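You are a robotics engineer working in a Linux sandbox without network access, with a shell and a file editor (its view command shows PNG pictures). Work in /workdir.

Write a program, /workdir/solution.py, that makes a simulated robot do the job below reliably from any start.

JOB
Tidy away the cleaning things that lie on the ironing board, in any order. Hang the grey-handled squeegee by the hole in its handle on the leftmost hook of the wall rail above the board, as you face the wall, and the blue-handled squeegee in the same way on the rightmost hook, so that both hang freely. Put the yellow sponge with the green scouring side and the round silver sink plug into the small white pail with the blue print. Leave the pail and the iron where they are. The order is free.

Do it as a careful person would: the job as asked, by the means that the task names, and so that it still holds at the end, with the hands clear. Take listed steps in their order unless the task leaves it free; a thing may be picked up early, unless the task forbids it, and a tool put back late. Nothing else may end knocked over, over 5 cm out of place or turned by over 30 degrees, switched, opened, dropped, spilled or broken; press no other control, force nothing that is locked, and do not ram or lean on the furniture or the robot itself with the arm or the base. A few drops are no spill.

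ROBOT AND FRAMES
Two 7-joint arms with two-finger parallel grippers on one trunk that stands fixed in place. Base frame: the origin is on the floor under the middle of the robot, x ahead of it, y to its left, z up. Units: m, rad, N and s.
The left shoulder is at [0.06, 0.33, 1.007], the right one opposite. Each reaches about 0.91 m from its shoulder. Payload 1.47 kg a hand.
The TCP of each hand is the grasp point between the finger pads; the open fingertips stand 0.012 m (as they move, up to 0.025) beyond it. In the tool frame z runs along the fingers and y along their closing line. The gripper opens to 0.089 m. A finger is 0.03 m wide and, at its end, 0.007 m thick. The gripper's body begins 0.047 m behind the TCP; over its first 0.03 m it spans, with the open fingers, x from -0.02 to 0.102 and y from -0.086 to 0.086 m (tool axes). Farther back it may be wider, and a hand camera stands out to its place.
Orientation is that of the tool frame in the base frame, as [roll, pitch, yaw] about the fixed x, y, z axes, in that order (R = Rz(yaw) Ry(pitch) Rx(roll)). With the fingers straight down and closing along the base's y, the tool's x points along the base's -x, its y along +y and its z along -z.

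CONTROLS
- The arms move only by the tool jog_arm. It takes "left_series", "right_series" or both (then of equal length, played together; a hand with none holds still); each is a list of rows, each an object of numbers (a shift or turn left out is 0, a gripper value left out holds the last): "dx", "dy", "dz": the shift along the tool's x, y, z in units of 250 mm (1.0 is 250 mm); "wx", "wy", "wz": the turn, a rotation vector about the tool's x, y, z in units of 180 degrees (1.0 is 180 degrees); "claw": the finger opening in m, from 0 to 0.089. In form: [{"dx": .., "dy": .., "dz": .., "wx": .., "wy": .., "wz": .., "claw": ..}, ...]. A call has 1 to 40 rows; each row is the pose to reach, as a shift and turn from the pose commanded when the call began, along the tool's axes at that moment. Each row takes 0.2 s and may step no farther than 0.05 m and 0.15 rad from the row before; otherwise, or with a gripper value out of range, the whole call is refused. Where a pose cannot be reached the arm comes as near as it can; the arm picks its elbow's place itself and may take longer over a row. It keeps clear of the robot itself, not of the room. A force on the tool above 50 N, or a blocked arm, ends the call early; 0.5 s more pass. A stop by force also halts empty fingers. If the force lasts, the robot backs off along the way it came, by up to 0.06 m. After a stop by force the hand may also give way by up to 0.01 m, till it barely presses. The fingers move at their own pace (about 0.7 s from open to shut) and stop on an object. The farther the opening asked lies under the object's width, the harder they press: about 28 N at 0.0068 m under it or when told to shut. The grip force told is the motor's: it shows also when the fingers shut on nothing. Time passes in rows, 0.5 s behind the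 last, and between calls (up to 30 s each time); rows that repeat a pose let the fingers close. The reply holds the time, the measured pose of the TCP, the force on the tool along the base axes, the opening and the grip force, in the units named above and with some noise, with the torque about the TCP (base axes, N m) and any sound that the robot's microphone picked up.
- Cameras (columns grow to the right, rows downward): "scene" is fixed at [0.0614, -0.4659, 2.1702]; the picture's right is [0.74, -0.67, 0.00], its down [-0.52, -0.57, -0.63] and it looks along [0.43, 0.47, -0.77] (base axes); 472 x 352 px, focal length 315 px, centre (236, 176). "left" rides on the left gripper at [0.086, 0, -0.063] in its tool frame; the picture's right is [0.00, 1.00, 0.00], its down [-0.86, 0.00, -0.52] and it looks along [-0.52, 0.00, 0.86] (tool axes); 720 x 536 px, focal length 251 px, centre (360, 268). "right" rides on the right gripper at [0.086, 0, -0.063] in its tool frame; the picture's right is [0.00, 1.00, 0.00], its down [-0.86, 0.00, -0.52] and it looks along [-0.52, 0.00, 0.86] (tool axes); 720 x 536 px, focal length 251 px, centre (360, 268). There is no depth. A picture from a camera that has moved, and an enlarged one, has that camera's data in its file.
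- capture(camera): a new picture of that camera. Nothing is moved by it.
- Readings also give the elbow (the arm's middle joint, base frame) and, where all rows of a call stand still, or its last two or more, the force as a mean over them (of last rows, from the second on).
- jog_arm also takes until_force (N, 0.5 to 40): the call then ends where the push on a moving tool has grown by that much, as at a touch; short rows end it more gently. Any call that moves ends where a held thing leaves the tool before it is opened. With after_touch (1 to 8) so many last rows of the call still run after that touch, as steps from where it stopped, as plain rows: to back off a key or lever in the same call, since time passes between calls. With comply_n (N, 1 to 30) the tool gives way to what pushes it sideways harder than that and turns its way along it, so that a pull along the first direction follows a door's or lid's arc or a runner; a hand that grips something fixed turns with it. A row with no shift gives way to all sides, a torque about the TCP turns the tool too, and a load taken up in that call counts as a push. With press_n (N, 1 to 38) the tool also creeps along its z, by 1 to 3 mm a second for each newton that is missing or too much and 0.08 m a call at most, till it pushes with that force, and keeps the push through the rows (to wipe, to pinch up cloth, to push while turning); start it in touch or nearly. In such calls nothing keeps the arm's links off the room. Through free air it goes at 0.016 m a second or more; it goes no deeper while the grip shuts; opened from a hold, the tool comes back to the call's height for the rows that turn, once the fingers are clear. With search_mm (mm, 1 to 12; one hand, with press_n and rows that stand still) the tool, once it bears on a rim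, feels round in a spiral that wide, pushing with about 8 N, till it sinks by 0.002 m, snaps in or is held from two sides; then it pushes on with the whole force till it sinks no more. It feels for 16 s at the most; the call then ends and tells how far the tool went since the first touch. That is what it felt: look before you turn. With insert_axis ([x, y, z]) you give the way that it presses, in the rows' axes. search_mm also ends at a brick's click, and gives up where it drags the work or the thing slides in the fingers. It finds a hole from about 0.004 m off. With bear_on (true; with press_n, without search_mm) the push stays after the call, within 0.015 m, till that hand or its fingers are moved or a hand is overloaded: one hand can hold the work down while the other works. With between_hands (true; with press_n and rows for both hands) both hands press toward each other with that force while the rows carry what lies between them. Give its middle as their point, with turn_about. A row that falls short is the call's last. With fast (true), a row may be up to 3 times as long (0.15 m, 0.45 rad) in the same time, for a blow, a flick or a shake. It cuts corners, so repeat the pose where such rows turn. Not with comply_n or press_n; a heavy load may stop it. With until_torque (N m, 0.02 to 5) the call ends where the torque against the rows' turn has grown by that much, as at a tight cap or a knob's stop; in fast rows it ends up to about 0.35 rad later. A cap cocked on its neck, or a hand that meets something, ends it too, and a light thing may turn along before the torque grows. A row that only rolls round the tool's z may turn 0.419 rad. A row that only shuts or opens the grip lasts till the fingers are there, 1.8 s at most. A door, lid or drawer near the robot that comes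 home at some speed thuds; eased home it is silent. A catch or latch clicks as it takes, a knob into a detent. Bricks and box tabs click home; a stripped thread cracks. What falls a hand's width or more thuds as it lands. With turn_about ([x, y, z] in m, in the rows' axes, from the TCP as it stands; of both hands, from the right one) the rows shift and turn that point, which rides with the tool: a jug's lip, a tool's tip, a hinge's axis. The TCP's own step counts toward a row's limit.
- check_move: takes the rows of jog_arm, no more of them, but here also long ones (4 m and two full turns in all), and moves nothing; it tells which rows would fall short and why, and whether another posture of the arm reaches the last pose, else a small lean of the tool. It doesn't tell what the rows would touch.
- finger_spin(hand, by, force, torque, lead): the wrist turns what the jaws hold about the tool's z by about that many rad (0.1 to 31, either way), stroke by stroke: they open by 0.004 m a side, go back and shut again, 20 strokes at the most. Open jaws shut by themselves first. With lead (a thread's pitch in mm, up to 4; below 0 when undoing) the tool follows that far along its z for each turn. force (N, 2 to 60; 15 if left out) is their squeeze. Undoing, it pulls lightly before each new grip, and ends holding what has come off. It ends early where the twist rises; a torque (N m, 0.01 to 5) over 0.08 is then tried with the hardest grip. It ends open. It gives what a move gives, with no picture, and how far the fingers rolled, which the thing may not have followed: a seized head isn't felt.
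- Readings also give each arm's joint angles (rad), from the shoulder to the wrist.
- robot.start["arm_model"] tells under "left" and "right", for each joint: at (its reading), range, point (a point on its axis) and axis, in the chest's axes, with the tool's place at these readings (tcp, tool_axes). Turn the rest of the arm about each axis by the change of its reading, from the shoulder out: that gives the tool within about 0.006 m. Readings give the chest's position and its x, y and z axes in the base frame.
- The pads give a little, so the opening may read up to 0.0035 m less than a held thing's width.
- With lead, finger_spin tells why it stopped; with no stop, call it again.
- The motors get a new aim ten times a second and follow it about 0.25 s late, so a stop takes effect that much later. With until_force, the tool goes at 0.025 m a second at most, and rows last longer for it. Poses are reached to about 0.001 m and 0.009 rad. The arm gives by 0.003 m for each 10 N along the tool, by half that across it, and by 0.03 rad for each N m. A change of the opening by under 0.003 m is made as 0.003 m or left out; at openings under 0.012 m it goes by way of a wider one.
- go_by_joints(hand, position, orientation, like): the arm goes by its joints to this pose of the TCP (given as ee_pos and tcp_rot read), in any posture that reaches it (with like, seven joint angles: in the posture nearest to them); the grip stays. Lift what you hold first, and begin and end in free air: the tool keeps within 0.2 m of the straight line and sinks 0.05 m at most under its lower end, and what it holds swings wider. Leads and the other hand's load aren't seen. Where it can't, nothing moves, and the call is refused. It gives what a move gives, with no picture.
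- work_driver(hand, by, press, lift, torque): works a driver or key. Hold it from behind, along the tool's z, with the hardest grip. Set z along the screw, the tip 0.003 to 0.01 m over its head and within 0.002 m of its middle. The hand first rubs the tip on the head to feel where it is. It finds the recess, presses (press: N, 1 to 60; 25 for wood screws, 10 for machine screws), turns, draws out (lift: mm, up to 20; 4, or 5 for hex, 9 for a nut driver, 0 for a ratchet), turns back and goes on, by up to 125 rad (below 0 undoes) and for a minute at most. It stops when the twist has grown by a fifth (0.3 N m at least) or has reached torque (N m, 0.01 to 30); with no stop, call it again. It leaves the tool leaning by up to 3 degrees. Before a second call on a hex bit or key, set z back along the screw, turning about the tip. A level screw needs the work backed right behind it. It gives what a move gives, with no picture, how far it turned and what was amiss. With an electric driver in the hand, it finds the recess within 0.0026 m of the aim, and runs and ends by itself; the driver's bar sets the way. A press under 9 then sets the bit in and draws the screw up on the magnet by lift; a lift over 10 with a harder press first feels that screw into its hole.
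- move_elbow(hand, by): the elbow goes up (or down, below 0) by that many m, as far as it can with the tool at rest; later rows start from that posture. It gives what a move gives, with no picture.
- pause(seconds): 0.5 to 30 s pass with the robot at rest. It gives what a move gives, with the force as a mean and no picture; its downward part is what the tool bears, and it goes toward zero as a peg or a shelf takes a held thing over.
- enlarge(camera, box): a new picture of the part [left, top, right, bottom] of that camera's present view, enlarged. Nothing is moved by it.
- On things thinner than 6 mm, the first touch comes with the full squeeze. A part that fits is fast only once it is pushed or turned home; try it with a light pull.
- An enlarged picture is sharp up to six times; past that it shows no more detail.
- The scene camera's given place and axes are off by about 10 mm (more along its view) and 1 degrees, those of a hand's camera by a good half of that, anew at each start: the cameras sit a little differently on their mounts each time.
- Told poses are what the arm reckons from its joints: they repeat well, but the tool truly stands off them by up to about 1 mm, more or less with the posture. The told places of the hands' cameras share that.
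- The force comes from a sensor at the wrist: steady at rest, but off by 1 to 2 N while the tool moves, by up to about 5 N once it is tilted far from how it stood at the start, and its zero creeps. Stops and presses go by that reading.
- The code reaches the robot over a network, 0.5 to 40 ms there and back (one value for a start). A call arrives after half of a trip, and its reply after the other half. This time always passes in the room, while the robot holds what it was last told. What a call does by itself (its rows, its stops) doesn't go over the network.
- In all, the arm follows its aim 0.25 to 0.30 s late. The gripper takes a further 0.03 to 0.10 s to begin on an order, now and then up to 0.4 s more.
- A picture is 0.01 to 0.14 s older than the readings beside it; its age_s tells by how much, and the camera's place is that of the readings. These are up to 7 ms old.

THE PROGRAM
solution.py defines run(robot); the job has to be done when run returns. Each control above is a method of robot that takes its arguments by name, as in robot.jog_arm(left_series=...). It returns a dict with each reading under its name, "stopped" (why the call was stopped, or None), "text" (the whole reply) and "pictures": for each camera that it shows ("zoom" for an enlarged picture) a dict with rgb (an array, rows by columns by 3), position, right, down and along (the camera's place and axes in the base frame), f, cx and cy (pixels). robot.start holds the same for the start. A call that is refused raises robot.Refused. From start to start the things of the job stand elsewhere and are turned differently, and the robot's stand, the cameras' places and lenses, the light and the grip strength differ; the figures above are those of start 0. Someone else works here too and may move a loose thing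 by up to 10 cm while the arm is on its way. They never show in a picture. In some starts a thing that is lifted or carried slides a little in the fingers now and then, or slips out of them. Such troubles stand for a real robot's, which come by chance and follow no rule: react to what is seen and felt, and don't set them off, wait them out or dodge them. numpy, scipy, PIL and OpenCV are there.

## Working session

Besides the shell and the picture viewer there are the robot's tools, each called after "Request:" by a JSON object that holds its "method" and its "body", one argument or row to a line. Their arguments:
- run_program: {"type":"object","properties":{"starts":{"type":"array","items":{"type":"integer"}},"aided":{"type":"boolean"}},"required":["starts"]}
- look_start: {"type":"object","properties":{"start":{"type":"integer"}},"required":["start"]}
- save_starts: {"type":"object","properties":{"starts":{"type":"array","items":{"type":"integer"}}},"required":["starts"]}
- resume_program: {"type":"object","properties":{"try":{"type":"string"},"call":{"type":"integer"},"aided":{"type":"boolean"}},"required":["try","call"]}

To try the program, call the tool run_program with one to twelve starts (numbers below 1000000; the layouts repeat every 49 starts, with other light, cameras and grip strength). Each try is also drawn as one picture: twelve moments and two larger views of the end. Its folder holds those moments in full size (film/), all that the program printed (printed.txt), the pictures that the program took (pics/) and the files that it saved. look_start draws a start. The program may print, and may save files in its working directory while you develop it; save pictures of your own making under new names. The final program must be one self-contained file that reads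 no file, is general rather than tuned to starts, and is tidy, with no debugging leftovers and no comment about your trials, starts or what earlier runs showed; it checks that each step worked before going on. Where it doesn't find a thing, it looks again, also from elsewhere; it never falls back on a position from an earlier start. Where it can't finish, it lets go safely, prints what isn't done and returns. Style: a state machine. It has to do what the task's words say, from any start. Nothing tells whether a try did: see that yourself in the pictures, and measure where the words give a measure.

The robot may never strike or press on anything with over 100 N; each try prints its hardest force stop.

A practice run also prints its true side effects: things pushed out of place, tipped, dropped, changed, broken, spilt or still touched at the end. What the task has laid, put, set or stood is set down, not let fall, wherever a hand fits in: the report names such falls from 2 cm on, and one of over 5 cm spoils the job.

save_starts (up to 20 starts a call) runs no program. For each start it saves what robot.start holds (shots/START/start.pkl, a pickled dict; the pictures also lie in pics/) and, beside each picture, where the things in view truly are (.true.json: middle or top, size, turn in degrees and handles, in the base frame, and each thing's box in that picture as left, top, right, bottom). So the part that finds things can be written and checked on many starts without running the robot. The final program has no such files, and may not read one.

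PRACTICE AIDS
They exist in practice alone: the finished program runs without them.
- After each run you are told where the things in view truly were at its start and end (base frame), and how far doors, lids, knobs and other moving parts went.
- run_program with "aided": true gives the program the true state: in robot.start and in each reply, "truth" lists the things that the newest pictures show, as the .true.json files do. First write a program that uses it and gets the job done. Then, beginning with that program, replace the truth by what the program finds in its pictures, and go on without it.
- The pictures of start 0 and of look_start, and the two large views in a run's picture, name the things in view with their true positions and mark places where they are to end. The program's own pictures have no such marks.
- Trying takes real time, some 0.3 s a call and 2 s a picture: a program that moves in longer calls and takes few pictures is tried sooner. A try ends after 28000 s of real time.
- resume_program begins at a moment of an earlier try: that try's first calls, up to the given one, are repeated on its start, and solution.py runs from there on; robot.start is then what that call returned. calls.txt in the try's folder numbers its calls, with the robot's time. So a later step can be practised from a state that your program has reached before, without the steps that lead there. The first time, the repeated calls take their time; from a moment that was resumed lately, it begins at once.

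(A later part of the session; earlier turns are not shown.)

```bash
cd /workdir && sed -n 1,520p solution.py
```

```text
"""Tidies an ironing board: two squeegees go on the outer hooks of the wall rail, a sponge and a plug into the pail.

The hand cameras are calibrated on the board's cover. The rail and the things are then found by fitting their outlines
to the pictures' edges, and every move is planned against a model of the arms and the room. A squeegee is threaded on
its hook by sight and by feel. `Job`, at the end of the file, is the state machine that ties the steps together.
"""

import collections
import itertools

import cv2
import numpy as np
from scipy.optimize import least_squares
from scipy.spatial.transform import Rotation

X, Y, Z = np.eye(3)
HANDS = ("left", "right")


class Trouble(Exception):
    """A step did not work; the state machine decides what comes next."""


# ---------------------------------------------------------------- geometry

def unit(v):
    v = np.asarray(v, float)
    return v / np.linalg.norm(v, axis=-1, keepdims=True)


def heading(angle):
    return np.array([np.cos(angle), np.sin(angle), 0.0])


def pose(position=(0, 0, 0), axes=None):
    t = np.eye(4)
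    t[:3, 3] = position
    if axes is not None:
        t[:3, :3] = axes
    return t


def turn(vector):
    return pose(axes=Rotation.from_rotvec(vector).as_matrix())


def twist(six):
    """The pose with this shift (first three numbers) and rotation vector (last three); also for many at once."""
    six = np.asarray(six, float)
    t = np.zeros(six.shape[:-1] + (4, 4))
    t[..., :3, :3] = Rotation.from_rotvec(six[..., 3:]).as_matrix()
    t[..., :3, 3], t[..., 3, 3] = six[..., :3], 1
    return t


def untwist(t):
    return np.r_[t[:3, 3], Rotation.from_matrix(t[:3, :3]).as_rotvec()]


def inverse(t):
    return pose(-t[:3, :3].T @ t[:3, 3], t[:3, :3].T)


def apply(t, points):
    return np.asarray(points, float) @ t[:3, :3].T + t[:3, 3]


def axes_from(z, x):
    """Axes with this z, and with x as near to the given x as it can be."""
    z = unit(z)
    x = unit(x - z * np.dot(x, z))
    return np.c_[x, np.cross(z, x), z]


def between(a, b, step, angle_step):
    """Poses from a (left out) to b, no farther apart than the steps."""
    six = untwist(inverse(a) @ b)
    count = int(max(1, np.ceil(np.linalg.norm(six[:3]) / step), np.ceil(np.linalg.norm(six[3:]) / angle_step)))
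    return [a @ twist(six * k / count) for k in range(1, count + 1)]


def level(position, angle):
    """The pose at this position that is turned only about the vertical."""
    return pose(position) @ turn(angle * Z)


def ring(radius, height, count=24):
    """A closed, level polygon round the z axis."""
    angles = np.linspace(0, 2 * np.pi, count + 1)
    return np.c_[radius * np.cos(angles), radius * np.sin(angles), np.full(count + 1, height)]


def chain(a, b, radius, count):
    """Balls (x, y, z, radius) in a row from a to b."""
    return np.c_[np.linspace(a, b, count), np.full(count, radius)]


def moved_balls(t, balls):
    return np.c_[apply(t, balls[:, :3]), balls[:, 3]]


class Box:
    def __init__(self, frame, low, high):
        self.to_box = inverse(frame @ pose(np.add(low, high) / 2))
        self.half = np.subtract(high, low) / 2

    def distance(self, points):
        d = np.abs(apply(self.to_box, points)) - self.half
        return np.linalg.norm(np.maximum(d, 0), axis=-1) + np.minimum(d.max(-1), 0)


class Column:
    """An upright cylinder that reaches down to the floor; with an inner radius it is hollow."""

    def __init__(self, centre, radius, top, inner=None):
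        self.centre, self.top = np.array(centre[:2]), top
        self.middle = 0 if inner is None else (radius + inner) / 2
        self.half = radius - self.middle

    def distance(self, points):
        out = np.abs(np.linalg.norm(points[..., :2] - self.centre, axis=-1) - self.middle) - self.half
        up = points[..., 2] - self.top
        return np.hypot(np.maximum(out, 0), np.maximum(up, 0)) + np.minimum(np.maximum(out, up), 0)


class Balls:
    def __init__(self, balls):
        self.centres, self.radii = balls[:, :3], balls[:, 3]

    def distance(self, points):
        square = (points ** 2).sum(-1)[..., None] - 2 * points @ self.centres.T + (self.centres ** 2).sum(-1)
        return (np.sqrt(np.maximum(square, 0)) - self.radii).min(-1)


class Touchable:
    """An obstacle that the hand and its load are meant to come close to: only the arm has to keep off it."""

    def __init__(self, obstacle):
        self.distance = obstacle.distance


# ---------------------------------------------------------------- the arms' shape and kinematics

# Balls that cover the left arm's links with all joints at zero, from the shoulder. The right arm is its mirror image.
LINK_BALLS = [
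    (1, chain([0, -0.085, 0], [0, -0.085, 0.11], 0.056, 3)),
    (1, chain([0, -0.035, 0.14], [0, 0, 0.17], 0.056, 2)),
    (2, chain([0.025, -0.02, 0.23], [0.0525, -0.045, 0.293], 0.055, 2)),
    (3, chain([0.0525, 0.02, 0.293], [0.0525, 0.085, 0.293], 0.054, 2)),
    (3, chain([0.02, 0.078, 0.335], [-0.012, 0.065, 0.375], 0.054, 2)),
    (3, chain([-0.025, 0, 0.37], [-0.025, 0, 0.46], 0.054, 3)),
    (4, chain([-0.025, 0.03, 0.51], [-0.025, 0.065, 0.555], 0.042, 2)),
    (4, chain([-0.025, 0.07, 0.595], [-0.025, 0.07, 0.6355], 0.044, 2)),
    (5, chain([-0.025, -0.02, 0.6355], [-0.025, 0.02, 0.6355], 0.047, 2)),
    (5, chain([-0.063, 0, 0.625], [-0.101, 0, 0.61], 0.051, 2)),
    (5, chain([-0.101, 0, 0.66], [-0.101, 0, 0.715], 0.044, 2)),
]
SHOULDER_BALLS = 2
LINK_MARGIN = 0.025
JOINT_WEIGHTS = np.array([1.4, 1.4, 1.1, 1.0, 0.7, 0.7, 0.35])
WRIST_BEHIND_TCP, WRIST_OFFSET, WRIST_REACH = 0.2466, 0.076, 0.646
STRETCHED = 0.40
BENT = np.array([-9, -9, -9, STRETCHED + 0.3, -9, -9, -9])
SEED_RANGE = np.array([[-2.5, 2.5], [-1.4, 1.4], [-2.5, 2.5], [0.9, 2.0], [-2.8, 2.8], [-1.2, 2.4], [-2.8, 2.8]])
OPEN = 0.089
NO_LOAD = np.zeros((0, 4))
ROBOT_BODY = [Column([0.06, 0.33], 0.07, 0.98), Column([0.06, -0.33], 0.07, 0.98), Column([-0.12, 0], 0.035, 1.55),
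              Box(np.eye(4), [-0.2, -0.1, 1.49], [0.04, 0.1, 1.66])]


def posture_distance(a, b):
    return np.linalg.norm((a - b) * JOINT_WEIGHTS, axis=-1)


def finger_reach(gap):
    """How far the fingertips stand beyond the TCP at this opening."""
    return float(np.interp(gap, [0, 0.02, 0.04, 0.06, 0.075, OPEN], [0.025, 0.025, 0.0238, 0.0208, 0.017, 0.012]))


def hand_balls(gap):
    """Balls that cover the gripper and its camera, in the tool frame."""
    half, tip = gap / 2, finger_reach(gap)
    knuckle = np.array([0, np.interp(gap, [0, 0.06, OPEN], [0.043, 0.066, 0.074]), -0.044 - 0.3 * gap])
    side = np.vstack([
        chain([-0.009, half + 0.003, tip - 0.008], [0.009, half + 0.003, tip - 0.008], 0.008, 2),
        chain([0, half + 0.005, tip - 0.025], [0, half + 0.008, tip - 0.044], 0.014, 2),
        chain(knuckle / 2 + [0, half / 2 + 0.004, tip / 2 - 0.022], knuckle, 0.013, 2),
        chain([0, 0.024, -0.078], [0, 0.012, -0.125], 0.038, 2)])
    return np.vstack([side, side * [1, -1, 1, 1],
                      [[-0.04, 0, -0.105, 0.028], [0.058, 0, -0.11, 0.014], [0.094, 0, -0.078, 0.026]]])


def finger_hulls(gap):
    """Sets of points that enclose the fingers and their levers as the hand's camera sees them, in the tool frame."""
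    half, tip = gap / 2, finger_reach(gap)
    finger = [(half - 0.0005, tip + 0.001), (half + 0.009, tip + 0.001),
              (half + 0.016, tip - 0.04), (half - 0.0005, tip - 0.045)]
    lever = [(half + 0.005, tip - 0.04), (half + 0.018, tip - 0.035),
             (half + 0.035, -0.07), (0.008 + 0.3 * half, -0.07)]
    return [np.array([[x, side * y, z] for x in (-0.016, 0.016) for y, z in part])
            for part in (finger, lever) for side in (1, -1)]


class Kinematics:
    """Forward and inverse kinematics of one arm, for many postures at once."""

    def __init__(self, start, hand):
        model = start["arm_model"][hand]
        chest = pose(start["chest position"], np.array(start["chest axes"]).T)
        self.rest = np.array(model["at"])
        self.limits = np.array(model["range"])
        self.points = apply(chest, model["point"])
        self.axes = unit(model["axis"]) @ chest[:3, :3].T
        tool_axes = np.array(model["tool_axes"])
        self.tool = chest @ pose(model["tcp"], axes_from(tool_axes[2], tool_axes[0]))
        self.shoulder = self.points[0]
        self.cross = [np.cross(np.eye(3), axis) for axis in self.axes]
        upright = self.links(np.zeros((1, 7)))[0]
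        mirror = [1, 1 if hand == "left" else -1, 1, 1]
        self.balls = [(link, moved_balls(inverse(upright[link]) @ pose(self.shoulder), balls * mirror))
                      for link, balls in LINK_BALLS]
        self.ball_link = np.concatenate([np.full(len(balls), link) for link, balls in self.balls])
        self.ball_radius = np.concatenate([balls[:, 3] for _, balls in self.balls])

    def links(self, q):
        """How each link has moved from where it stands at the model's readings."""
        out = np.zeros((len(q), 7, 4, 4))
        step, total = np.tile(np.eye(4), (len(q), 1, 1)), np.eye(4)
        for i, k in enumerate(self.cross):
            angle = (q[:, i] - self.rest[i])[:, None, None]
            step[:, :3, :3] = np.eye(3) + np.sin(angle) * k + (1 - np.cos(angle)) * (k @ k)
            step[:, :3, 3] = self.points[i] - step[:, :3, :3] @ self.points[i]
            out[:, i] = total = total @ step
        return out

    def tool_pose(self, q):
        return self.links(np.atleast_2d(q))[:, 6] @ self.tool

    def solve(self, targets, q, rounds, margin):
        """Least joint motion from each posture to its target; also tells which ones got there."""
        for left in range(rounds, -1, -1):
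            links = self.links(q)
            tool = links[:, 6] @ self.tool
            spin = np.cross(tool[:, :3, :3], targets[..., :3, :3], axis=-2).sum(-1) / 2
            error = np.c_[targets[..., :3, 3] - tool[:, :3, 3], 0.3 * spin]
            miss = np.linalg.norm(error, axis=1)
            if not left or miss.max() < 2e-4:
                break
            axes = np.einsum("nijk,ik->nij", links[:, :, :3, :3], self.axes)
            points = np.einsum("nijk,ik->nij", links[:, :, :3, :3], self.points) + links[:, :, :3, 3]
            jacobian = np.concatenate([np.cross(axes, tool[:, None, :3, 3] - points), 0.3 * axes], 2)
            square = jacobian.transpose(0, 2, 1) @ jacobian + 2e-4 * np.eye(6)
            step = (jacobian @ np.linalg.solve(square, error[..., None]))[..., 0]
            step /= np.maximum(1, np.abs(step).max(1) / 0.5)[:, None]
            q = np.clip(q + step, self.limits[:, 0] + margin, self.limits[:, 1] - margin)
        aligned = (tool[:, :3, :3] * targets[..., :3, :3]).sum((1, 2)) > 2
        return q, (miss < 1e-3) & aligned

    def within_reach(self, tools):
        """Whether the wrist, with its sideways offset turned to the shoulder, is near enough for these tool poses."""
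        wrist = tools[..., :3, 3] - WRIST_BEHIND_TCP * tools[..., :3, 2] - self.shoulder
        along = (wrist * tools[..., :3, 2]).sum(-1)
        across = np.linalg.norm(np.cross(wrist, tools[..., :3, 2]), axis=-1)
        return np.hypot(across - WRIST_OFFSET, along) < WRIST_REACH

    def link_points(self, links):
        return np.concatenate([balls[:, :3] @ links[:, link, :3, :3].transpose(0, 2, 1) + links[:, link, None, :3, 3]
                               for link, balls in self.balls], 1)

    def body(self, q, tool_balls):
        """All the balls of the arm, the hand and its load in one posture."""
        links = self.links(np.atleast_2d(q))
        return np.vstack([np.c_[self.link_points(links)[0], self.ball_radius],
                          moved_balls(links[0, 6] @ self.tool, tool_balls)])

    def clearances(self, q, tool_balls, obstacles):
        """For each posture: the room from arm, hand and load to each obstacle and to each part of the robot."""
        links = self.links(q)
        tool = links[:, 6] @ self.tool
        arm = self.link_points(links)
        hand = tool_balls[:, :3] @ tool[:, :3, :3].transpose(0, 2, 1) + tool[:, None, :3, 3]
        points = np.concatenate([arm, hand], 1)
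        radius = np.r_[self.ball_radius + LINK_MARGIN, tool_balls[:, 3]]
        rooms = []
        for obstacle in obstacles:
            part = slice(SHOULDER_BALLS, len(self.ball_radius) if isinstance(obstacle, Touchable) else None)
            rooms.append((obstacle.distance(points[:, part]) - radius[part]).min(1))
        outer = np.r_[self.ball_link >= 3, np.ones(len(tool_balls), bool)]
        for part in ROBOT_BODY:
            rooms.append((part.distance(points[:, outer]) - radius[outer]).min(1))
        for near, far in ((self.ball_link <= 3, np.r_[self.ball_link < 0, np.ones(len(tool_balls), bool)]),
                          (self.ball_link <= 1, np.r_[self.ball_link >= 4, np.zeros(len(tool_balls), bool)])):
            a, b = arm[:, near], points[:, far]
            square = (a ** 2).sum(-1)[:, :, None] - 2 * a @ b.transpose(0, 2, 1) + (b ** 2).sum(-1)[:, None]
            gaps = np.sqrt(np.maximum(square, 0)) - self.ball_radius[near, None] - radius[far]
            rooms.append(gaps.min((1, 2)) - 0.01)
        return np.transpose(rooms)

    def slack(self, q):
        """How far each posture is from the joints' ends and from a stretched elbow."""
        ends = np.minimum(q - self.limits[:, 0], self.limits[:, 1] - q).min(-1)
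        return np.minimum(ends, q[..., 3] - STRETCHED)


# ---------------------------------------------------------------- cameras

class View:
    """A picture with its camera.

    `mount` corrects the told pose of the camera, in its own axes; `cast` is the tint in which it sees grey.
    """

    def __init__(self, picture, mount, cast):
        self.rgb, self.cast = picture["rgb"], cast
        self.told = pose(picture["position"], axes_from(picture["along"], np.asarray(picture["right"], float)))
        self.f, self.centre = picture["f"], np.array([picture["cx"], picture["cy"]], float)
        self.size = np.array(self.rgb.shape[1::-1])
        self.clear = np.ones(self.rgb.shape[:2], np.uint8)
        self.blurred = {}
        self.remount(mount)

    def remount(self, mount):
        self.pose = self.told @ twist(mount)
        self.eye = self.pose[:3, 3]
        return self

    def depth(self, points):
        return (points - self.eye) @ self.pose[:3, 2]

    def project(self, points):
        local = (np.asarray(points) - self.eye) @ self.pose[:3, :3]
        return self.centre + self.f * local[..., :2] / np.maximum(local[..., 2:], 1e-4)

    def rays(self, pixels):
        flat = (np.asarray(pixels, float) - self.centre) / self.f
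        return unit(np.concatenate([flat, np.ones_like(flat[..., :1])], -1) @ self.pose[:3, :3].T)

    def on_plane(self, pixels, height):
        rays = self.rays(pixels)
        return self.eye + rays * ((height - self.eye[2]) / rays[..., 2:])

    def hide_hull(self, points):
        """Marks what these points enclose in the picture as unseen."""
        pixels = np.clip(self.project(points), -2e4, 2e4).astype(np.int32)
        cv2.fillConvexPoly(self.clear, cv2.convexHull(pixels), 0)

    def hide(self, balls):
        for ball in balls[self.depth(balls[:, :3]) > balls[:, 3]]:
            self.hide_hull(ball[:3] + ring(ball[3] + 0.002, 0, 12) @ axes_from(ball[:3] - self.eye, self.pose[:3, 1]).T)
        return self

    def sample(self, image, pixels, border=cv2.BORDER_REPLICATE):
        grid = (np.clip(pixels, -10, 1e4) - 0.5).astype(np.float32).reshape(-1, *pixels.shape[-2:])
        values = cv2.remap(image, grid, None, cv2.INTER_LINEAR, borderMode=border)
        return values.reshape(pixels.shape[:-1] + image.shape[2:])

    def sees(self, pixels):
        return self.sample(self.clear, pixels, cv2.BORDER_CONSTANT) > 0

    def shades(self, sigma):
        """The logarithm of the blurred colours: its steps do not depend on the brightness of the light."""
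        grade = int(np.clip(round(2 * np.log2(sigma)), -2, 8))
        if grade not in self.blurred:
            self.blurred[grade] = np.log(blur(self.rgb.astype(np.float32), 2 ** (grade / 2)) + 12)
        return self.blurred[grade]

    def tint(self, points):
        """Above zero where the picture is yellow or green at these points, below it where blue; NaN where unseen."""
        pixels = self.project(points)
        shades = self.sample(self.shades(1), pixels)
        return np.where(self.sees(pixels), shades[..., 1] - shades[..., 2] - self.cast, np.nan)


def plane_grid(frame, low, high, cell):
    """Points of the frame's xy plane; rows run along its x and columns along its y."""
    x, y = np.meshgrid(np.arange(low[0], high[0], cell), np.arange(low[1], high[1], cell), indexing="ij")
    return apply(frame, np.stack([x, y, np.zeros_like(x)], -1))


def blur(image, sigma):
    return cv2.GaussianBlur(image, (0, 0), sigma)


def peak(scores):
    """Row and column of the best score, to a fraction of a cell; None where it lies on the border."""
    i, j = np.unravel_index(scores.argmax(), scores.shape)
    if not (0 < i < scores.shape[0] - 1 and 0 < j < scores.shape[1] - 1):
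        return None
    return np.array([k + (a - c) / min(2 * (a + c - 2 * b), -1e-9)
                     for k, (a, b, c) in ((i, scores[i - 1:i + 2, j]), (j, scores[i, j - 1:j + 2]))])


def fabric_matches(views, patch_frame, search):
    """Pixels at which pairs of views show the same speck of the board's cover."""
    cell, half = 0.001, 16
    grid = plane_grid(patch_frame, [-0.19, -0.22], [0.19, 0.22], cell)
    maps = []
    for view in views:
        pixels = view.project(grid)
        flat = view.sample(view.shades(0.5).mean(-1), pixels)
        maps.append(np.clip(blur(flat, 0.8) - blur(flat, 3), -0.035, 0.035) * view.sees(pixels))
    spots = list(itertools.product(*(range(half + search, cells - half - search, 24) for cells in grid.shape[:2])))
    matches = []
    for a, b in itertools.combinations(range(len(views)), 2):
        found = []
        for i, j in spots:
            patch = maps[a][i - half:i + half + 1, j - half:j + half + 1]
            if patch.std() < 1e-3 or (patch == 0).any() or (np.abs(patch) > 0.0349).mean() > 0.05:
                continue
            reach = half + search
            scores = cv2.matchTemplate(maps[b][i - reach:i + reach + 1, j - reach:j + reach + 1], patch,
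                                       cv2.TM_CCOEFF_NORMED)
            best = peak(scores)
            if best is not None and scores.max() > 0.5:
                found.append([grid[i, j], grid[i, j] + patch_frame[:3, :2] @ (best - search) * cell])
        if found:
            found = np.array(found)
            matches.append((a, b, views[a].project(found[:, 0]), views[b].project(found[:, 1])))
    return matches


# ---------------------------------------------------------------- finding a known shape by its edges

EDGE_STEP = 0.15
UNSEEN_EDGE = 0.2


class Outline:
    """The edges of a thing in its own frame, given as (corners, bulge, weight) for each line.

    A line with a bulge runs inside a rounded part, whose silhouette is seen that far to its right.
    """

    def __init__(self, step, *lines):
        points, tangents, bulges, weights = [], [], [], []
        for corners, bulge, weight in lines:
            corners = np.asarray(corners, float)
            runs = np.diff(corners, axis=0)
            along = np.r_[0, np.cumsum(np.linalg.norm(runs, axis=1))]
            count = max(int(along[-1] / step), len(runs))
            at = (np.arange(count) + 0.5) * along[-1] / count
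            points.append(np.stack([np.interp(at, along, column) for column in corners.T], 1))
            tangents.append(unit(runs)[np.searchsorted(along, at) - 1])
            bulges.append(np.full(count, bulge))
            weights.append(np.full(count, weight / count))
        self.points, self.tangents = np.vstack(points), np.vstack(tangents)
        self.bulges, self.weights = np.concatenate(bulges), np.concatenate(weights)
        self.weights /= self.weights.sum()

    def edges(self, view, frames, width):
        """For each pose and point: how surely the picture has an edge there (0 to 1), and whether it is in view."""
        axes = frames[:, :3, :3].transpose(0, 2, 1)
        points = self.points @ axes + frames[:, None, :3, 3]
        side = unit(np.cross(points - view.eye, self.tangents @ axes))
        scale = view.f / max(np.median(view.depth(points[0])), 0.05)
        width = max(width, 0.8 / scale)
        image = view.shades(0.6 * width * scale)
        outer, inner = (view.project(points + side * (self.bulges[:, None] + offset)) for offset in (width, -width))
        step = np.linalg.norm(view.sample(image, outer) - view.sample(image, inner), axis=-1)
        return step / (step + EDGE_STEP), view.sees(outer) & view.sees(inner)

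    def score(self, views, frames, width):
        """How well each pose fits; the nearer a view, the more it counts."""
        sure, seen = np.array([self.edges(view, frames, width) for view in views]).transpose(1, 0, 2, 3)
        share = seen * np.array([np.linalg.norm(view.eye - frames[0, :3, 3]) ** -4 for view in views])[:, None, None]
        return ((sure * share).sum(0) / (share.sum(0) + 1e-9) + UNSEEN_EDGE * ~seen.any(0)) @ self.weights

    def fit(self, views, frame, spread, finest, rounds=14, pivot=np.zeros(3)):
        """The pose near the frame that fits the pictures best.

        `spread` tells how far the thing may be shifted along its axes, and turned round them at the pivot.
        """
        def varied(amounts):
            return frame @ pose(pivot) @ twist(amounts * spread) @ pose(-pivot)

        random = np.random.default_rng(0)
        farthest = max(max(spread[:3]), max(spread[3:]) * np.linalg.norm(pivot))
        widths = np.geomspace(max(0.3 * farthest, finest), finest, rounds - 4)
        mean, cover = np.zeros(6), np.eye(6)
        for width in np.r_[widths, [finest] * 4]:
            trials = mean + random.normal(size=(180, 6)) @ np.linalg.cholesky(cover + 1e-9 * np.eye(6)).T
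            trials[0] = mean
            scores = self.score(views, varied(trials), width) - 0.002 * (trials ** 2).sum(1)
            best = trials[np.argsort(-scores)[:18]]
            mean = np.average(best, axis=0, weights=0.8 ** np.arange(18))
            cover = 0.25 * cover + 0.9 * np.cov(best.T)
        return varied(mean)

    def quality(self, views, frame, width):
        """By how much the edges stand out at this pose above those at poses beside it."""
        shifts = np.vstack([np.zeros(3), np.random.default_rng(0).normal(size=(24, 3)) * 6 * width])
        scores = self.score(views, np.array([pose(shift) @ frame for shift in shifts]), width)
        return scores[0] - np.median(scores[1:])

    def share_seen(self, views, frame):
        return np.any([self.edges(view, frame[None], 0)[1][0] for view in views], 0) @ self.weights

    def seek(self, views, plane, low, high, cell, angles, count, lay=np.eye(4)):
        """Likely poses with their scores, the best first, in this part of the plane and turned by one of the angles.

        `lay` is the thing's pose on the plane before it is shifted and turned.
        """
        tangents = self.tangents @ lay[:3, :3].T
        bulges = np.where(self.bulges > 0, np.maximum(self.bulges, cell), 0)
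        flat = apply(lay, self.points) + bulges[:, None] * unit(np.cross(tangents, Z) + 1e-9)
        rim = int(np.linalg.norm(flat[:, :2], axis=1).max() / cell) + 2
        height = self.weights @ flat[:, 2]
        grid = plane_grid(plane @ pose(height * Z), np.subtract(low, rim * cell), np.add(high, rim * cell), cell)
        maps = edge_maps(views, grid, cell)
        rows, columns = np.subtract(grid.shape[:2], 2 * rim)
        scores = np.zeros((len(angles), rows, columns), np.float32)
        for total, angle in zip(scores, angles):
            cells = np.round(apply(turn(angle * Z), flat)[:, :2] / cell).astype(int) + rim
            runs = np.round((np.arctan2(tangents[:, 1], tangents[:, 0]) + angle) / np.pi * 8).astype(int) % 8
            for (i, j), run, weight in zip(cells, runs, self.weights):
                total += np.float32(weight) * maps[run, i:i + rows, j:j + columns]
        found = []
        for _ in range(count):
            k, i, j = np.unravel_index(scores.argmax(), scores.shape)
            found.append((scores[k, i, j], plane @ level([low[0] + i * cell, low[1] + j * cell, 0], angles[k]) @ lay))
```

```bash
cd /workdir && sed -n 520,960p solution.py
```

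```text
            found.append((scores[k, i, j], plane @ level([low[0] + i * cell, low[1] + j * cell, 0], angles[k]) @ lay))
            alike = np.cos(np.asarray(angles) - angles[k]) > 0.9
            scores[alike, max(i - 6, 0):i + 7, max(j - 6, 0):j + 7] = -1
        return found


def edge_maps(views, grid, cell):
    """For eight directions: how surely an edge runs that way at each point of the grid."""
    total, weights = np.zeros((8,) + grid.shape[:2], np.float32), np.full(grid.shape[:2], 1e-3, np.float32)
    for view in views:
        pixels = view.project(grid)
        distance = np.linalg.norm(grid - view.eye, axis=-1)
        seen = cv2.erode(view.sees(pixels).astype(np.uint8), np.ones((3, 3)))
        if not seen.any():
            continue
        flat = view.sample(view.shades(0.45 * cell * view.f / np.median(distance[seen > 0])), pixels)
        down, across = (cv2.Sobel(flat, -1, dx, dy) / 4 for dx, dy in ((0, 1), (1, 0)))
        steps = np.array([np.linalg.norm(across * np.cos(a) - down * np.sin(a), axis=-1)
                          for a in np.arange(8) * np.pi / 8])
        sure = steps / (steps + EDGE_STEP)
        weight = (seen / distance ** 2).astype(np.float32)
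        total += weight * (sure - 0.7 * np.roll(sure, 4, 0))
        weights += weight
    return total / weights


# ---------------------------------------------------------------- the shapes of the things

def mirrored(half):
    """A line and its mirror image across the x axis, joined."""
    half = np.array(half, float)
    return np.vstack([half * [1, -1, 1], half[::-1]])


# The board's frame: on its top, at the middle of its square end; x points to the wall and y to the left.
BOARD_HEIGHT_GUESS = 0.88
BOARD_ALONG = np.array([0, 0.008, 0.03, 0.72, 0.80, 0.90, 1.0, 1.08, 1.107, 1.117])
BOARD_HALF_WIDTH = np.array([0.16, 0.181, 0.189, 0.189, 0.175, 0.136, 0.093, 0.058, 0.04, 0.015])
BOARD = Outline(0.02, (np.c_[np.r_[BOARD_HALF_WIDTH, -BOARD_HALF_WIDTH[::-1], BOARD_HALF_WIDTH[0]],
                             -np.r_[BOARD_ALONG, BOARD_ALONG[::-1], 0], np.full(21, -0.004)], 0, 1))

# A squeegee's frame: in the middle of its hole; x points away from the blade and z along the hole.
SQUEEGEE_HEIGHT = 0.014
HANDLE_EDGE = mirrored([[-0.108, 0.005, -0.002], [-0.08, 0.0058, -0.001], [-0.06, 0.0065, 0],
                        [-0.04, 0.0066, 0], [-0.02, 0.0062, 0], [0.0, 0.0054, 0],
                        [0.003, 0.0049, 0], [0.0053, 0.0034, 0], [0.0066, 0.0012, 0]])
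HOLE_RIM = ring(0.0044, 0.009, 24)
BLADE_EDGES = [(np.array(line) * [1, side, 1], 0, weight) for side in (1, -1) for line, weight in (
    ([[-0.168, 0, -0.007], [-0.168, 0.123, -0.007]], 1),
    ([[-0.1465, 0, -0.003], [-0.1465, 0.123, -0.003]], 1),
    ([[-0.1305, 0.03, -0.01], [-0.1305, 0.123, -0.01]], 0.4),
    ([[-0.166, 0.123, -0.007], [-0.136, 0.123, -0.005]], 0.7))]
SQUEEGEE = Outline(0.007, (HANDLE_EDGE, 0.008, 3), (HOLE_RIM, 0, 0.8), *BLADE_EDGES)
HANDLE = Outline(0.002, (HANDLE_EDGE[1:-1], 0.0081, 3), (HANDLE_EDGE[5:-5], 0.0081, 1), (HOLE_RIM, 0, 1.2))

# Plug, sponge and pail have their frames under their middles.
PLUG_HEIGHT = 0.027
PLUG = Outline(0.005, (ring(0.0335, 0.004), 0, 3), (ring(0.0272, 0.007), 0, 1.2), (ring(0.006, 0.022, 12), 0.004, 1))
PAIL_RADIUS, PAIL_HEIGHT, PAIL_FLOOR, PAIL_TAPER = 0.081, 0.115, 0.004, 0.087
PAIL = Outline(0.006, (ring(PAIL_RADIUS, PAIL_HEIGHT), 0, 1))
SPONGE_SIZE = np.array([0.095, 0.065, 0.032])

# A hook's frame: in the middle of its bow; x points to the wall and y to the left. The rail's is its leftmost hook's.
HOOK_COUNT, HOOK_SPACING, WALL_BEHIND_HOOK = 6, 0.1, 0.07
RAIL_LENGTH = (HOOK_COUNT - 1) * HOOK_SPACING
HOOK_WIRE = np.array([[-0.015, 0, 0.0173], [-0.0148, 0, 0.005], [-0.0127, 0, 0.0005], [-0.008, 0, -0.0017],
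                      [0.007, 0, -0.0017], [0.0118, 0, 0.0005], [0.0138, 0, 0.005], [0.0138, 0, 0.046]])
HOOK_TIP, WIRE_RADIUS = HOOK_WIRE[0], 0.0017
SHANK = np.linspace([0.0138, 0, 0.003], [0.0138, 0, 0.06], 8)
BAR = np.array([[0.023, 0.04, 0.054], [0.023, -RAIL_LENGTH - 0.04, 0.054]])


def wire(corners, radius, weight):
    return [(corners, radius, weight / 2), (corners[::-1], radius, weight / 2)]


HOOK = Outline(0.0015, *wire(HOOK_WIRE[:4], WIRE_RADIUS, 3), *wire(HOOK_WIRE[3:], WIRE_RADIUS, 3),
               (HOOK_TIP + np.outer([-0.001, 0.001], Y), 0, 0.6))
RAIL = Outline(0.012, *wire(BAR, 0.006, 2),
               *(line for k in range(HOOK_COUNT) for line in wire(SHANK - k * HOOK_SPACING * Y, WIRE_RADIUS, 1)))


# A grip: the tool's pose in the thing's frame, and the openings before it, at the thing's sides and when squeezing.
Grip = collections.namedtuple("Grip", "pose opening width squeeze cost")
DOWN = pose(axes=np.diag([1.0, -1, -1]))
FINGER_HALF_WIDTH, PAD_BEHIND_TIP = 0.015, 0.008


def leaning(lean):
    """Fingers down, then leant so that they point toward x and the camera's side comes up."""
    return turn(-np.radians(lean) * Y) @ DOWN


def make_grip(along, floor, lean, spin, width, squeeze, cost):
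    """The pads close at this place along x, and the fingertips' lowest corners stay at the floor's height."""
    up = floor + FINGER_HALF_WIDTH * abs(np.sin(np.radians(lean))) + PAD_BEHIND_TIP * np.cos(np.radians(lean))
    tool = level([along, 0, up], np.radians(spin)) @ leaning(lean) @ pose((PAD_BEHIND_TIP - finger_reach(width)) * Z)
    return Grip(tool, min(width + 0.024, OPEN), width, squeeze, cost)


# A way in which a thing may lie: `lay` is its pose over the spot that bears it, `marks` are points with its colour.
# An outline that also fits other edges by chance has less `credit`, or a `detail` that has to be seen by itself.
Shape = collections.namedtuple("Shape", "outline lay angles marks balls grips credit detail", defaults=[1, None])

HANDLE_WIDTH, HANDLE_FLOOR = 0.029, 0.003 - SQUEEGEE_HEIGHT
PADS_ON_HANDLE = (finger_reach(HANDLE_WIDTH) - PAD_BEHIND_TIP) * Z
HANGING_GRIPS = [make_grip(along, HANDLE_FLOOR, lean, 0, HANDLE_WIDTH, 0, cost)
                 for along, lean, cost in ((-0.08, 48, 0.1), (-0.08, 54, 0), (-0.085, 60, 0.1), (-0.087, 66, 0.4))]
SQUEEGEE_SHAPE = Shape(
    SQUEEGEE, pose([0.11, 0, SQUEEGEE_HEIGHT]), np.radians(np.arange(0, 360, 4)),
    np.linspace([-0.02, 0, 0.009], [-0.1, 0, 0.007], 9),
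    np.vstack([chain([0, 0, 0], [-0.12, 0, -0.002], 0.015, 8),
               chain([-0.149, -0.11, -0.006], [-0.149, 0.11, -0.006], 0.02, 10)]),
    [make_grip(-0.088, HANDLE_FLOOR, lean, spin, HANDLE_WIDTH, 0, abs(lean) / 100)
     for lean in (-35, -18, 0, 18, 35, 52, 64) for spin in (0, 180)], detail=HANDLE)
PAIL_SHAPE = Shape(PAIL, np.eye(4), [0], ring(0.07, PAIL_HEIGHT, 8), np.array([[0, 0, 0, PAIL_RADIUS - 0.01]]), [])
PLUG_SHAPE = Shape(PLUG, np.eye(4), [0], ring(0.02, 0.01, 8), np.c_[ring(0.021, 0.013, 8), np.full(9, 0.013)],
                   [make_grip(0, 0.013, lean, spin, 0.02, 0, cost)
                    for lean, cost in ((18, 0), (30, 0.5)) for spin in range(0, 360, 30)])
ON_ITS_KNOB = pose(0.029 * Z) @ turn(np.radians(141) * Y)
OVERTURNED_PLUG_SHAPE = Shape(
    Outline(0.005, (apply(ON_ITS_KNOB, ring(0.0335, 0.003)), 0, 3), (apply(ON_ITS_KNOB, ring(0.0055, 0.003)), 0, 1)),
    np.eye(4), np.radians(np.arange(0, 360, 30)), apply(ON_ITS_KNOB, ring(0.02, 0, 8)),
    moved_balls(ON_ITS_KNOB, np.vstack([np.c_[ring(0.028, 0.004, 12), np.full(13, 0.007)], [0, 0, 0.017, 0.011]])),
    [make_grip(0, 0.016 - abs(skew) / 6000, lean, spin + skew, 0.067, 0, abs(lean) / 80 + abs(skew) / 40)
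     for skew in (0, 28, -28, 55, -55) for lean in (0, 20, -20) for spin in (0, 180)], credit=0.62)


def sponge_shape(size):
    corners = np.array([[1, 1, 2], [-1, 1, 2], [-1, -1, 2], [1, -1, 2], [1, 1, 2]]) * size / 2
    spots = [np.linspace(0.016 - side / 2, side / 2 - 0.016, int(side / 0.02)) for side in size]
    balls = np.array([[x, y, z + size[2] / 2, 0.017] for x, y, z in itertools.product(*spots)])
    grips = [make_grip(-back * size[0] * np.cos(np.radians(spin)), size[2] - 0.02, lean, spin,
                       size[1], size[1] - 0.015, abs(lean) / 80 + back)
             for lean, back in ((0, 0), (12, 0), (-12, 0), (25, 0), (25, 0.25), (40, 0.25), (55, 0.25))
             for spin in (0, 180)]
    return Shape(Outline(0.005, (corners - 0.002 * Z, 0, 1)), np.eye(4), np.radians(np.arange(0, 180, 5)),
                 corners * [0.7, 0.6, 1], balls, grips)


SPONGE_SHAPES = [sponge_shape(SPONGE_SIZE[order]) for order in ([0, 1, 2], [0, 2, 1], [1, 2, 0])]


# ---------------------------------------------------------------- moving the arms

Option = collections.namedtuple("Option", "cost index q")
BODY_IN_VIEW = 0.95
FEELING_STEP = 0.0006


class Arm:
    """One arm with its hand and camera."""

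    def __init__(self, rig, hand):
        self.rig, self.robot, self.hand = rig, rig.robot, hand
        self.kin = Kinematics(rig.robot.start, hand)
        self.aim = self.pose
        self.load = NO_LOAD
        self.mount = np.zeros(6)
        self.cast = 0.0
        self.calibrations = 0
        self.arrival, self.shunned = self.q, []
        self.first_view = self.view(rig.robot.start["pictures"][hand])
        self.told_camera = inverse(self.pose) @ self.first_view.told

    def reading(self, name):
        return np.array(self.rig.readings[f"{self.hand}_{name}"], float)

    @property
    def pose(self):
        return pose(self.reading("ee_pos"), Rotation.from_euler("xyz", self.reading("tcp_rot")).as_matrix())

    @property
    def q(self):
        return self.reading("joint angles")

    @property
    def gap(self):
        return float(self.reading("finger_gap"))

    @property
    def camera(self):
        """The camera's pose in the tool frame."""
        return self.told_camera @ twist(self.mount)

    @property
    def other(self):
        return self.rig.arms["left" if self.hand == "right" else "right"]

    def tool_balls(self):
        return np.vstack([hand_balls(self.gap), self.load])

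    def body(self):
        return self.kin.body(self.q, self.tool_balls())

    def obstacle(self):
        return [Balls(self.body() + [0, 0, 0, 0.02])]

    # looking

    def view(self, picture):
        view = View(picture, self.mount, self.cast)
        view.clear[int(view.centre[1] + BODY_IN_VIEW * view.f):] = 0
        for hull in finger_hulls(self.gap):
            view.hide_hull(apply(self.pose, hull))
        return view

    def look(self):
        """A picture, with the hand at rest, of what is seen past the fingers, their load and the other arm."""
        self.wait(0.5)
        picture = self.rig.take_in(self.robot.capture(camera=self.hand))["pictures"][self.hand]
        return self.view(picture).hide(self.other.body()).hide(moved_balls(self.pose, self.load))

    def look_closely(self, points):
        """An enlarged picture that holds these points."""
        whole = self.first_view
        local = apply(inverse(self.pose @ self.camera), points)
        pixels = whole.centre + whole.f * local[:, :2] / np.maximum(local[:, 2:], 0.01)
        span = whole.size * np.clip((np.ptp(pixels, axis=0) / whole.size).max(), 1 / 6, 1)
        corner = np.clip((pixels.min(0) + pixels.max(0) - span) / 2, 0, whole.size - span)
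        box = [int(round(v)) for v in np.r_[corner, corner + span]]
        return self.view(self.rig.take_in(self.robot.enlarge(camera=self.hand, box=box))["pictures"]["zoom"])

    def viewpoint(self, eye, target, camera_side):
        """The tool pose that puts the camera at the eye, looking at the target, on that side of the hand."""
        lens = self.camera
        axes = axes_from(np.subtract(target, eye), np.asarray(camera_side, float)) @ axes_from(lens[:3, 2], X).T
        return pose(eye - axes @ lens[:3, 3], axes)

    # straight moves

    def jog(self, targets, **options):
        """One row for each pose; returns why the arm stopped early, or None."""
        for first in range(0, len(targets), 40):
            batch = targets[first:first + 40]
            sixes = [untwist(inverse(self.aim) @ target) / [0.25, 0.25, 0.25, np.pi, np.pi, np.pi] for target in batch]
            rows = [dict(zip(("dx", "dy", "dz", "wx", "wy", "wz"), map(float, six))) for six in sixes]
            stopped = self.call(self.robot.jog_arm, **{f"{self.hand}_series": rows}, **options)
            fell_short = "out of reach" in self.rig.readings["text"] or self.miss(batch[-1]) > 0.006
            self.aim = self.pose if stopped or fell_short else batch[-1]
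            if stopped:
                return stopped
        return None

    def call(self, control, **arguments):
        try:
            return self.rig.take_in(control(**arguments))["stopped"]
        except self.robot.Refused as refusal:
            raise Trouble(f"a move of the {self.hand} arm was refused: {refusal}") from None

    def miss(self, target):
        six = untwist(inverse(self.pose) @ target)
        return np.linalg.norm(six[:3]) + 0.05 * np.linalg.norm(six[3:])

    def slide(self, *targets, step=0.03, **options):
        rows = [self.aim]
        for target in targets:
            rows += between(rows[-1], target, step, min(0.12, 8 * step))
        return self.jog(rows[1:], **options)

    def move(self, *targets, step=0.03):
        """A straight move through free air."""
        stopped = self.slide(*targets, step=step)
        if not stopped and self.miss(targets[-1]) > 0.006:
            stopped = self.slide(targets[-1], step=step)
        if stopped or self.miss(targets[-1]) > 0.01:
            self.shun()
            raise Trouble(f"the {self.hand} hand did not get there: {stopped or 'out of reach'}")

    def settle(self, target, point=(0, 0, 0), within=0.0004):
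        """Works off what is left between the target and the measured place of this point of the tool."""
        for _ in range(3):
            left = apply(target, point) - apply(self.pose, point)
            if np.linalg.norm(left) < within:
                return
            self.jog([pose(left) @ self.aim])
            self.aim = target

    def lower(self, target, force):
        """Goes gently to the target or to the first touch; returns by how much it stayed above the target."""
        self.slide(target, step=0.005, until_force=force)
        return self.pose[2, 3] - target[2, 3]

    def claw(self, gap):
        self.call(self.robot.jog_arm, **{f"{self.hand}_series": [{"claw": float(gap)}]})

    def wait(self, seconds):
        self.call(self.robot.pause, seconds=seconds)

    def force(self):
        self.wait(0.5)
        return self.reading("ft_force")

    def feel(self, way, farthest, force):
        """Goes that way in very small steps till it is held with this force; False where nothing holds it."""
        unloaded = self.force()
        for _ in range(int(farthest / FEELING_STEP)):
            self.move(pose(FEELING_STEP * way) @ self.aim)
            if (unloaded - self.force()) @ way > force:
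                return True
        return False

    # planning

    def postures(self, targets, seeds):
        """Postures for each of the target poses: the target's index and the joint angles."""
        index = np.repeat(np.arange(len(targets)), seeds)
        spread = np.tile(np.linspace(0, 1, seeds) ** 0.4, len(targets))[:, None]
        anywhere = self.rig.random.uniform(*SEED_RANGE.T, (len(index), 7))
        q, reached = self.kin.solve(targets[index], self.q + spread * (anywhere - self.q), 30, 0.2)
        return index[reached], q[reached]

    def track(self, paths, q, tool_balls, obstacles):
        """Follows pose paths as straight moves do; gives the least room and the least slack on each."""
        room, slack = np.full(len(q), 1.0), np.full(len(q), 1.0)
        q = q.copy()
        for k in range(paths.shape[1]):
            live = np.flatnonzero((slack > 0) & (room > -0.03))
            if not len(live):
                break
            after, reached = self.kin.solve(paths[live, k], q[live], 10, 0.0)
            smooth = np.abs(after - q[live]).max(1) < 0.8
            slack[live] = np.minimum(slack[live], np.where(reached & smooth, self.kin.slack(after), -1))
            room[live] = np.minimum(room[live], self.kin.clearances(after, tool_balls, obstacles).min(1))
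            q[live] = after
        return room, slack

    def can_follow(self, path, obstacles):
        """Whether straight moves lead from the present posture along this path."""
        dense = [self.pose]
        for target in path:
            dense += between(dense[-1], target, 0.03, 0.15)
        room, slack = self.track(np.array([dense[1:]]), self.q[None], self.tool_balls(), obstacles)
        return room[0] > -0.008 and slack[0] > 0.08

    def shun(self):
        """The posture in which this path was begun did not serve: later plans prefer others."""
        self.shunned.append(self.arrival)

    def options(self, paths, obstacles, tool_balls, costs, effort):
        """Ways to follow one of these equally long pose paths, the best first; effort counts the postures tried."""
        paths = np.asarray(paths)
        near = np.flatnonzero(self.kin.within_reach(paths).all(1))
        if not len(near):
            return []
        index, q = self.postures(paths[near, 0], int(np.clip(effort // len(near), 4, 80)))
        index = near[index]
        room, slack = self.track(paths[index], q, tool_balls, obstacles)
        cost = (0.15 * posture_distance(q, self.q) + 40 * np.maximum(0.03 - room, 0) + 3 * np.maximum(0.5 - slack, 0)
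                + np.asarray(costs)[index] + 2 * sum(posture_distance(q, other) < 0.35 for other in self.shunned))
        return [Option(cost[k], index[k], q[k]) for k in np.argsort(cost) if room[k] > 0 and slack[k] > 0.15]

    def route(self, goal, obstacles):
        """Postures that lead to the goal through free air, or None: two random trees grow till they meet.

        Only near an end that is itself close to an obstacle may the route come close to that one.
        """
        start, balls, random = self.q, self.tool_balls(), self.rig.random
        ends = self.kin.clearances(np.array([start, goal]), balls, obstacles)

        def advance(a, b):
            q = np.linspace(a, b, int(posture_distance(a, b) / 0.05) + 2)
            needed = np.minimum(0.03, np.minimum(ends[0] + 0.04 * posture_distance(q, start)[:, None],
                                                 ends[1] + 0.04 * posture_distance(q, goal)[:, None]) - 0.004)
            blocked = np.flatnonzero((self.kin.clearances(q, balls, obstacles) < needed).any(1))
            return (q[max(blocked[0] - 3, 0)], False) if len(blocked) else (b, True)

        def grow(tree, target):
            branch = tree[np.argmin(posture_distance(np.array([branch[-1] for branch in tree]), target))]
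            end, arrived = advance(branch[-1], target)
            tree.append(branch + [end])
            return arrived

        def shorten(path):
            kept = [0]
            while kept[-1] < len(path) - 1:
                kept.append(next(k for k in range(len(path) - 1, kept[-1], -1)
                                 if k == kept[-1] + 1 or advance(path[kept[-1]], path[k])[1]))
            return [path[k] for k in kept]

        trees = [[start]], [[goal]]
        for attempt in range(260):
            one, two = trees[attempt % 2], trees[1 - attempt % 2]
            if attempt:
                sample = start + random.uniform() * (goal - start) + random.normal(0, 0.3 + attempt / 200, 7)
                grow(one, np.clip(sample, self.kin.limits[:, 0] + 0.3, self.kin.limits[:, 1] - 0.2).clip(BENT))
            if grow(two, one[-1][-1]):
                path = trees[0][-1] + trees[1][-1][-2::-1]
                for _ in range(3):
                    path = shorten(path)
                    path = [q for a, b in zip(path, path[1:]) for q in np.linspace(a, b, 3, endpoint=False)] + [goal]
                    path = shorten(path[::-1])[::-1]
                return path[1:]
        return None

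    def travel(self, route):
        """Goes along a route; False where the robot refuses a step or takes another posture.

        Straight moves are the more foreseeable, so they are used for as long as they keep to the route's postures.
        """
        corners = [self.q] + route
        ahead = [q for a, b in zip(corners, corners[1:])
                 for q in np.linspace(a, b, int(posture_distance(a, b) / 0.15) + 2)[1:]]
        while ahead:
            tools, q, count = self.kin.tool_pose(np.array(ahead)), self.q[None], 0
            while count < len(ahead):
                after, reached = self.kin.solve(tools[count], q, 10, 0.0)
                if not reached[0] or posture_distance(after[0], ahead[count]) > 0.25 or self.kin.slack(after[0]) < 0.1:
                    break
                q, count = after, count + 1
            if count:
                self.move(*tools[:count], step=0.04)
            else:
                count = min(3, len(ahead))
                if not self.go_by_joints(ahead[count - 1]):
                    return False
            if posture_distance(self.q, ahead[count - 1]) > 0.5:
                return False
            ahead = ahead[count:]
        return True

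    def go_by_joints(self, q):
        target = self.kin.tool_pose(q)[0]
        angles = Rotation.from_matrix(target[:3, :3]).as_euler("xyz")
        try:
            stopped = self.call(self.robot.go_by_joints, hand=self.hand, position=target[:3, 3].tolist(),
                                orientation=angles.tolist(), like=q.tolist())
        except Trouble as trouble:
            print(trouble)
            return False
        self.aim = self.pose if stopped else target
        if stopped:
            raise Trouble(f"the {self.hand} arm was stopped on its way: {stopped}")
        return True

    def go(self, options, obstacles):
        """Goes to the first posture of the best option that has a free route; returns that option's index."""
        tried = []
        for option in options:
            if len(tried) < 6 and all(posture_distance(option.q, q) > 0.3 for q in tried):
                tried.append(option.q)
```

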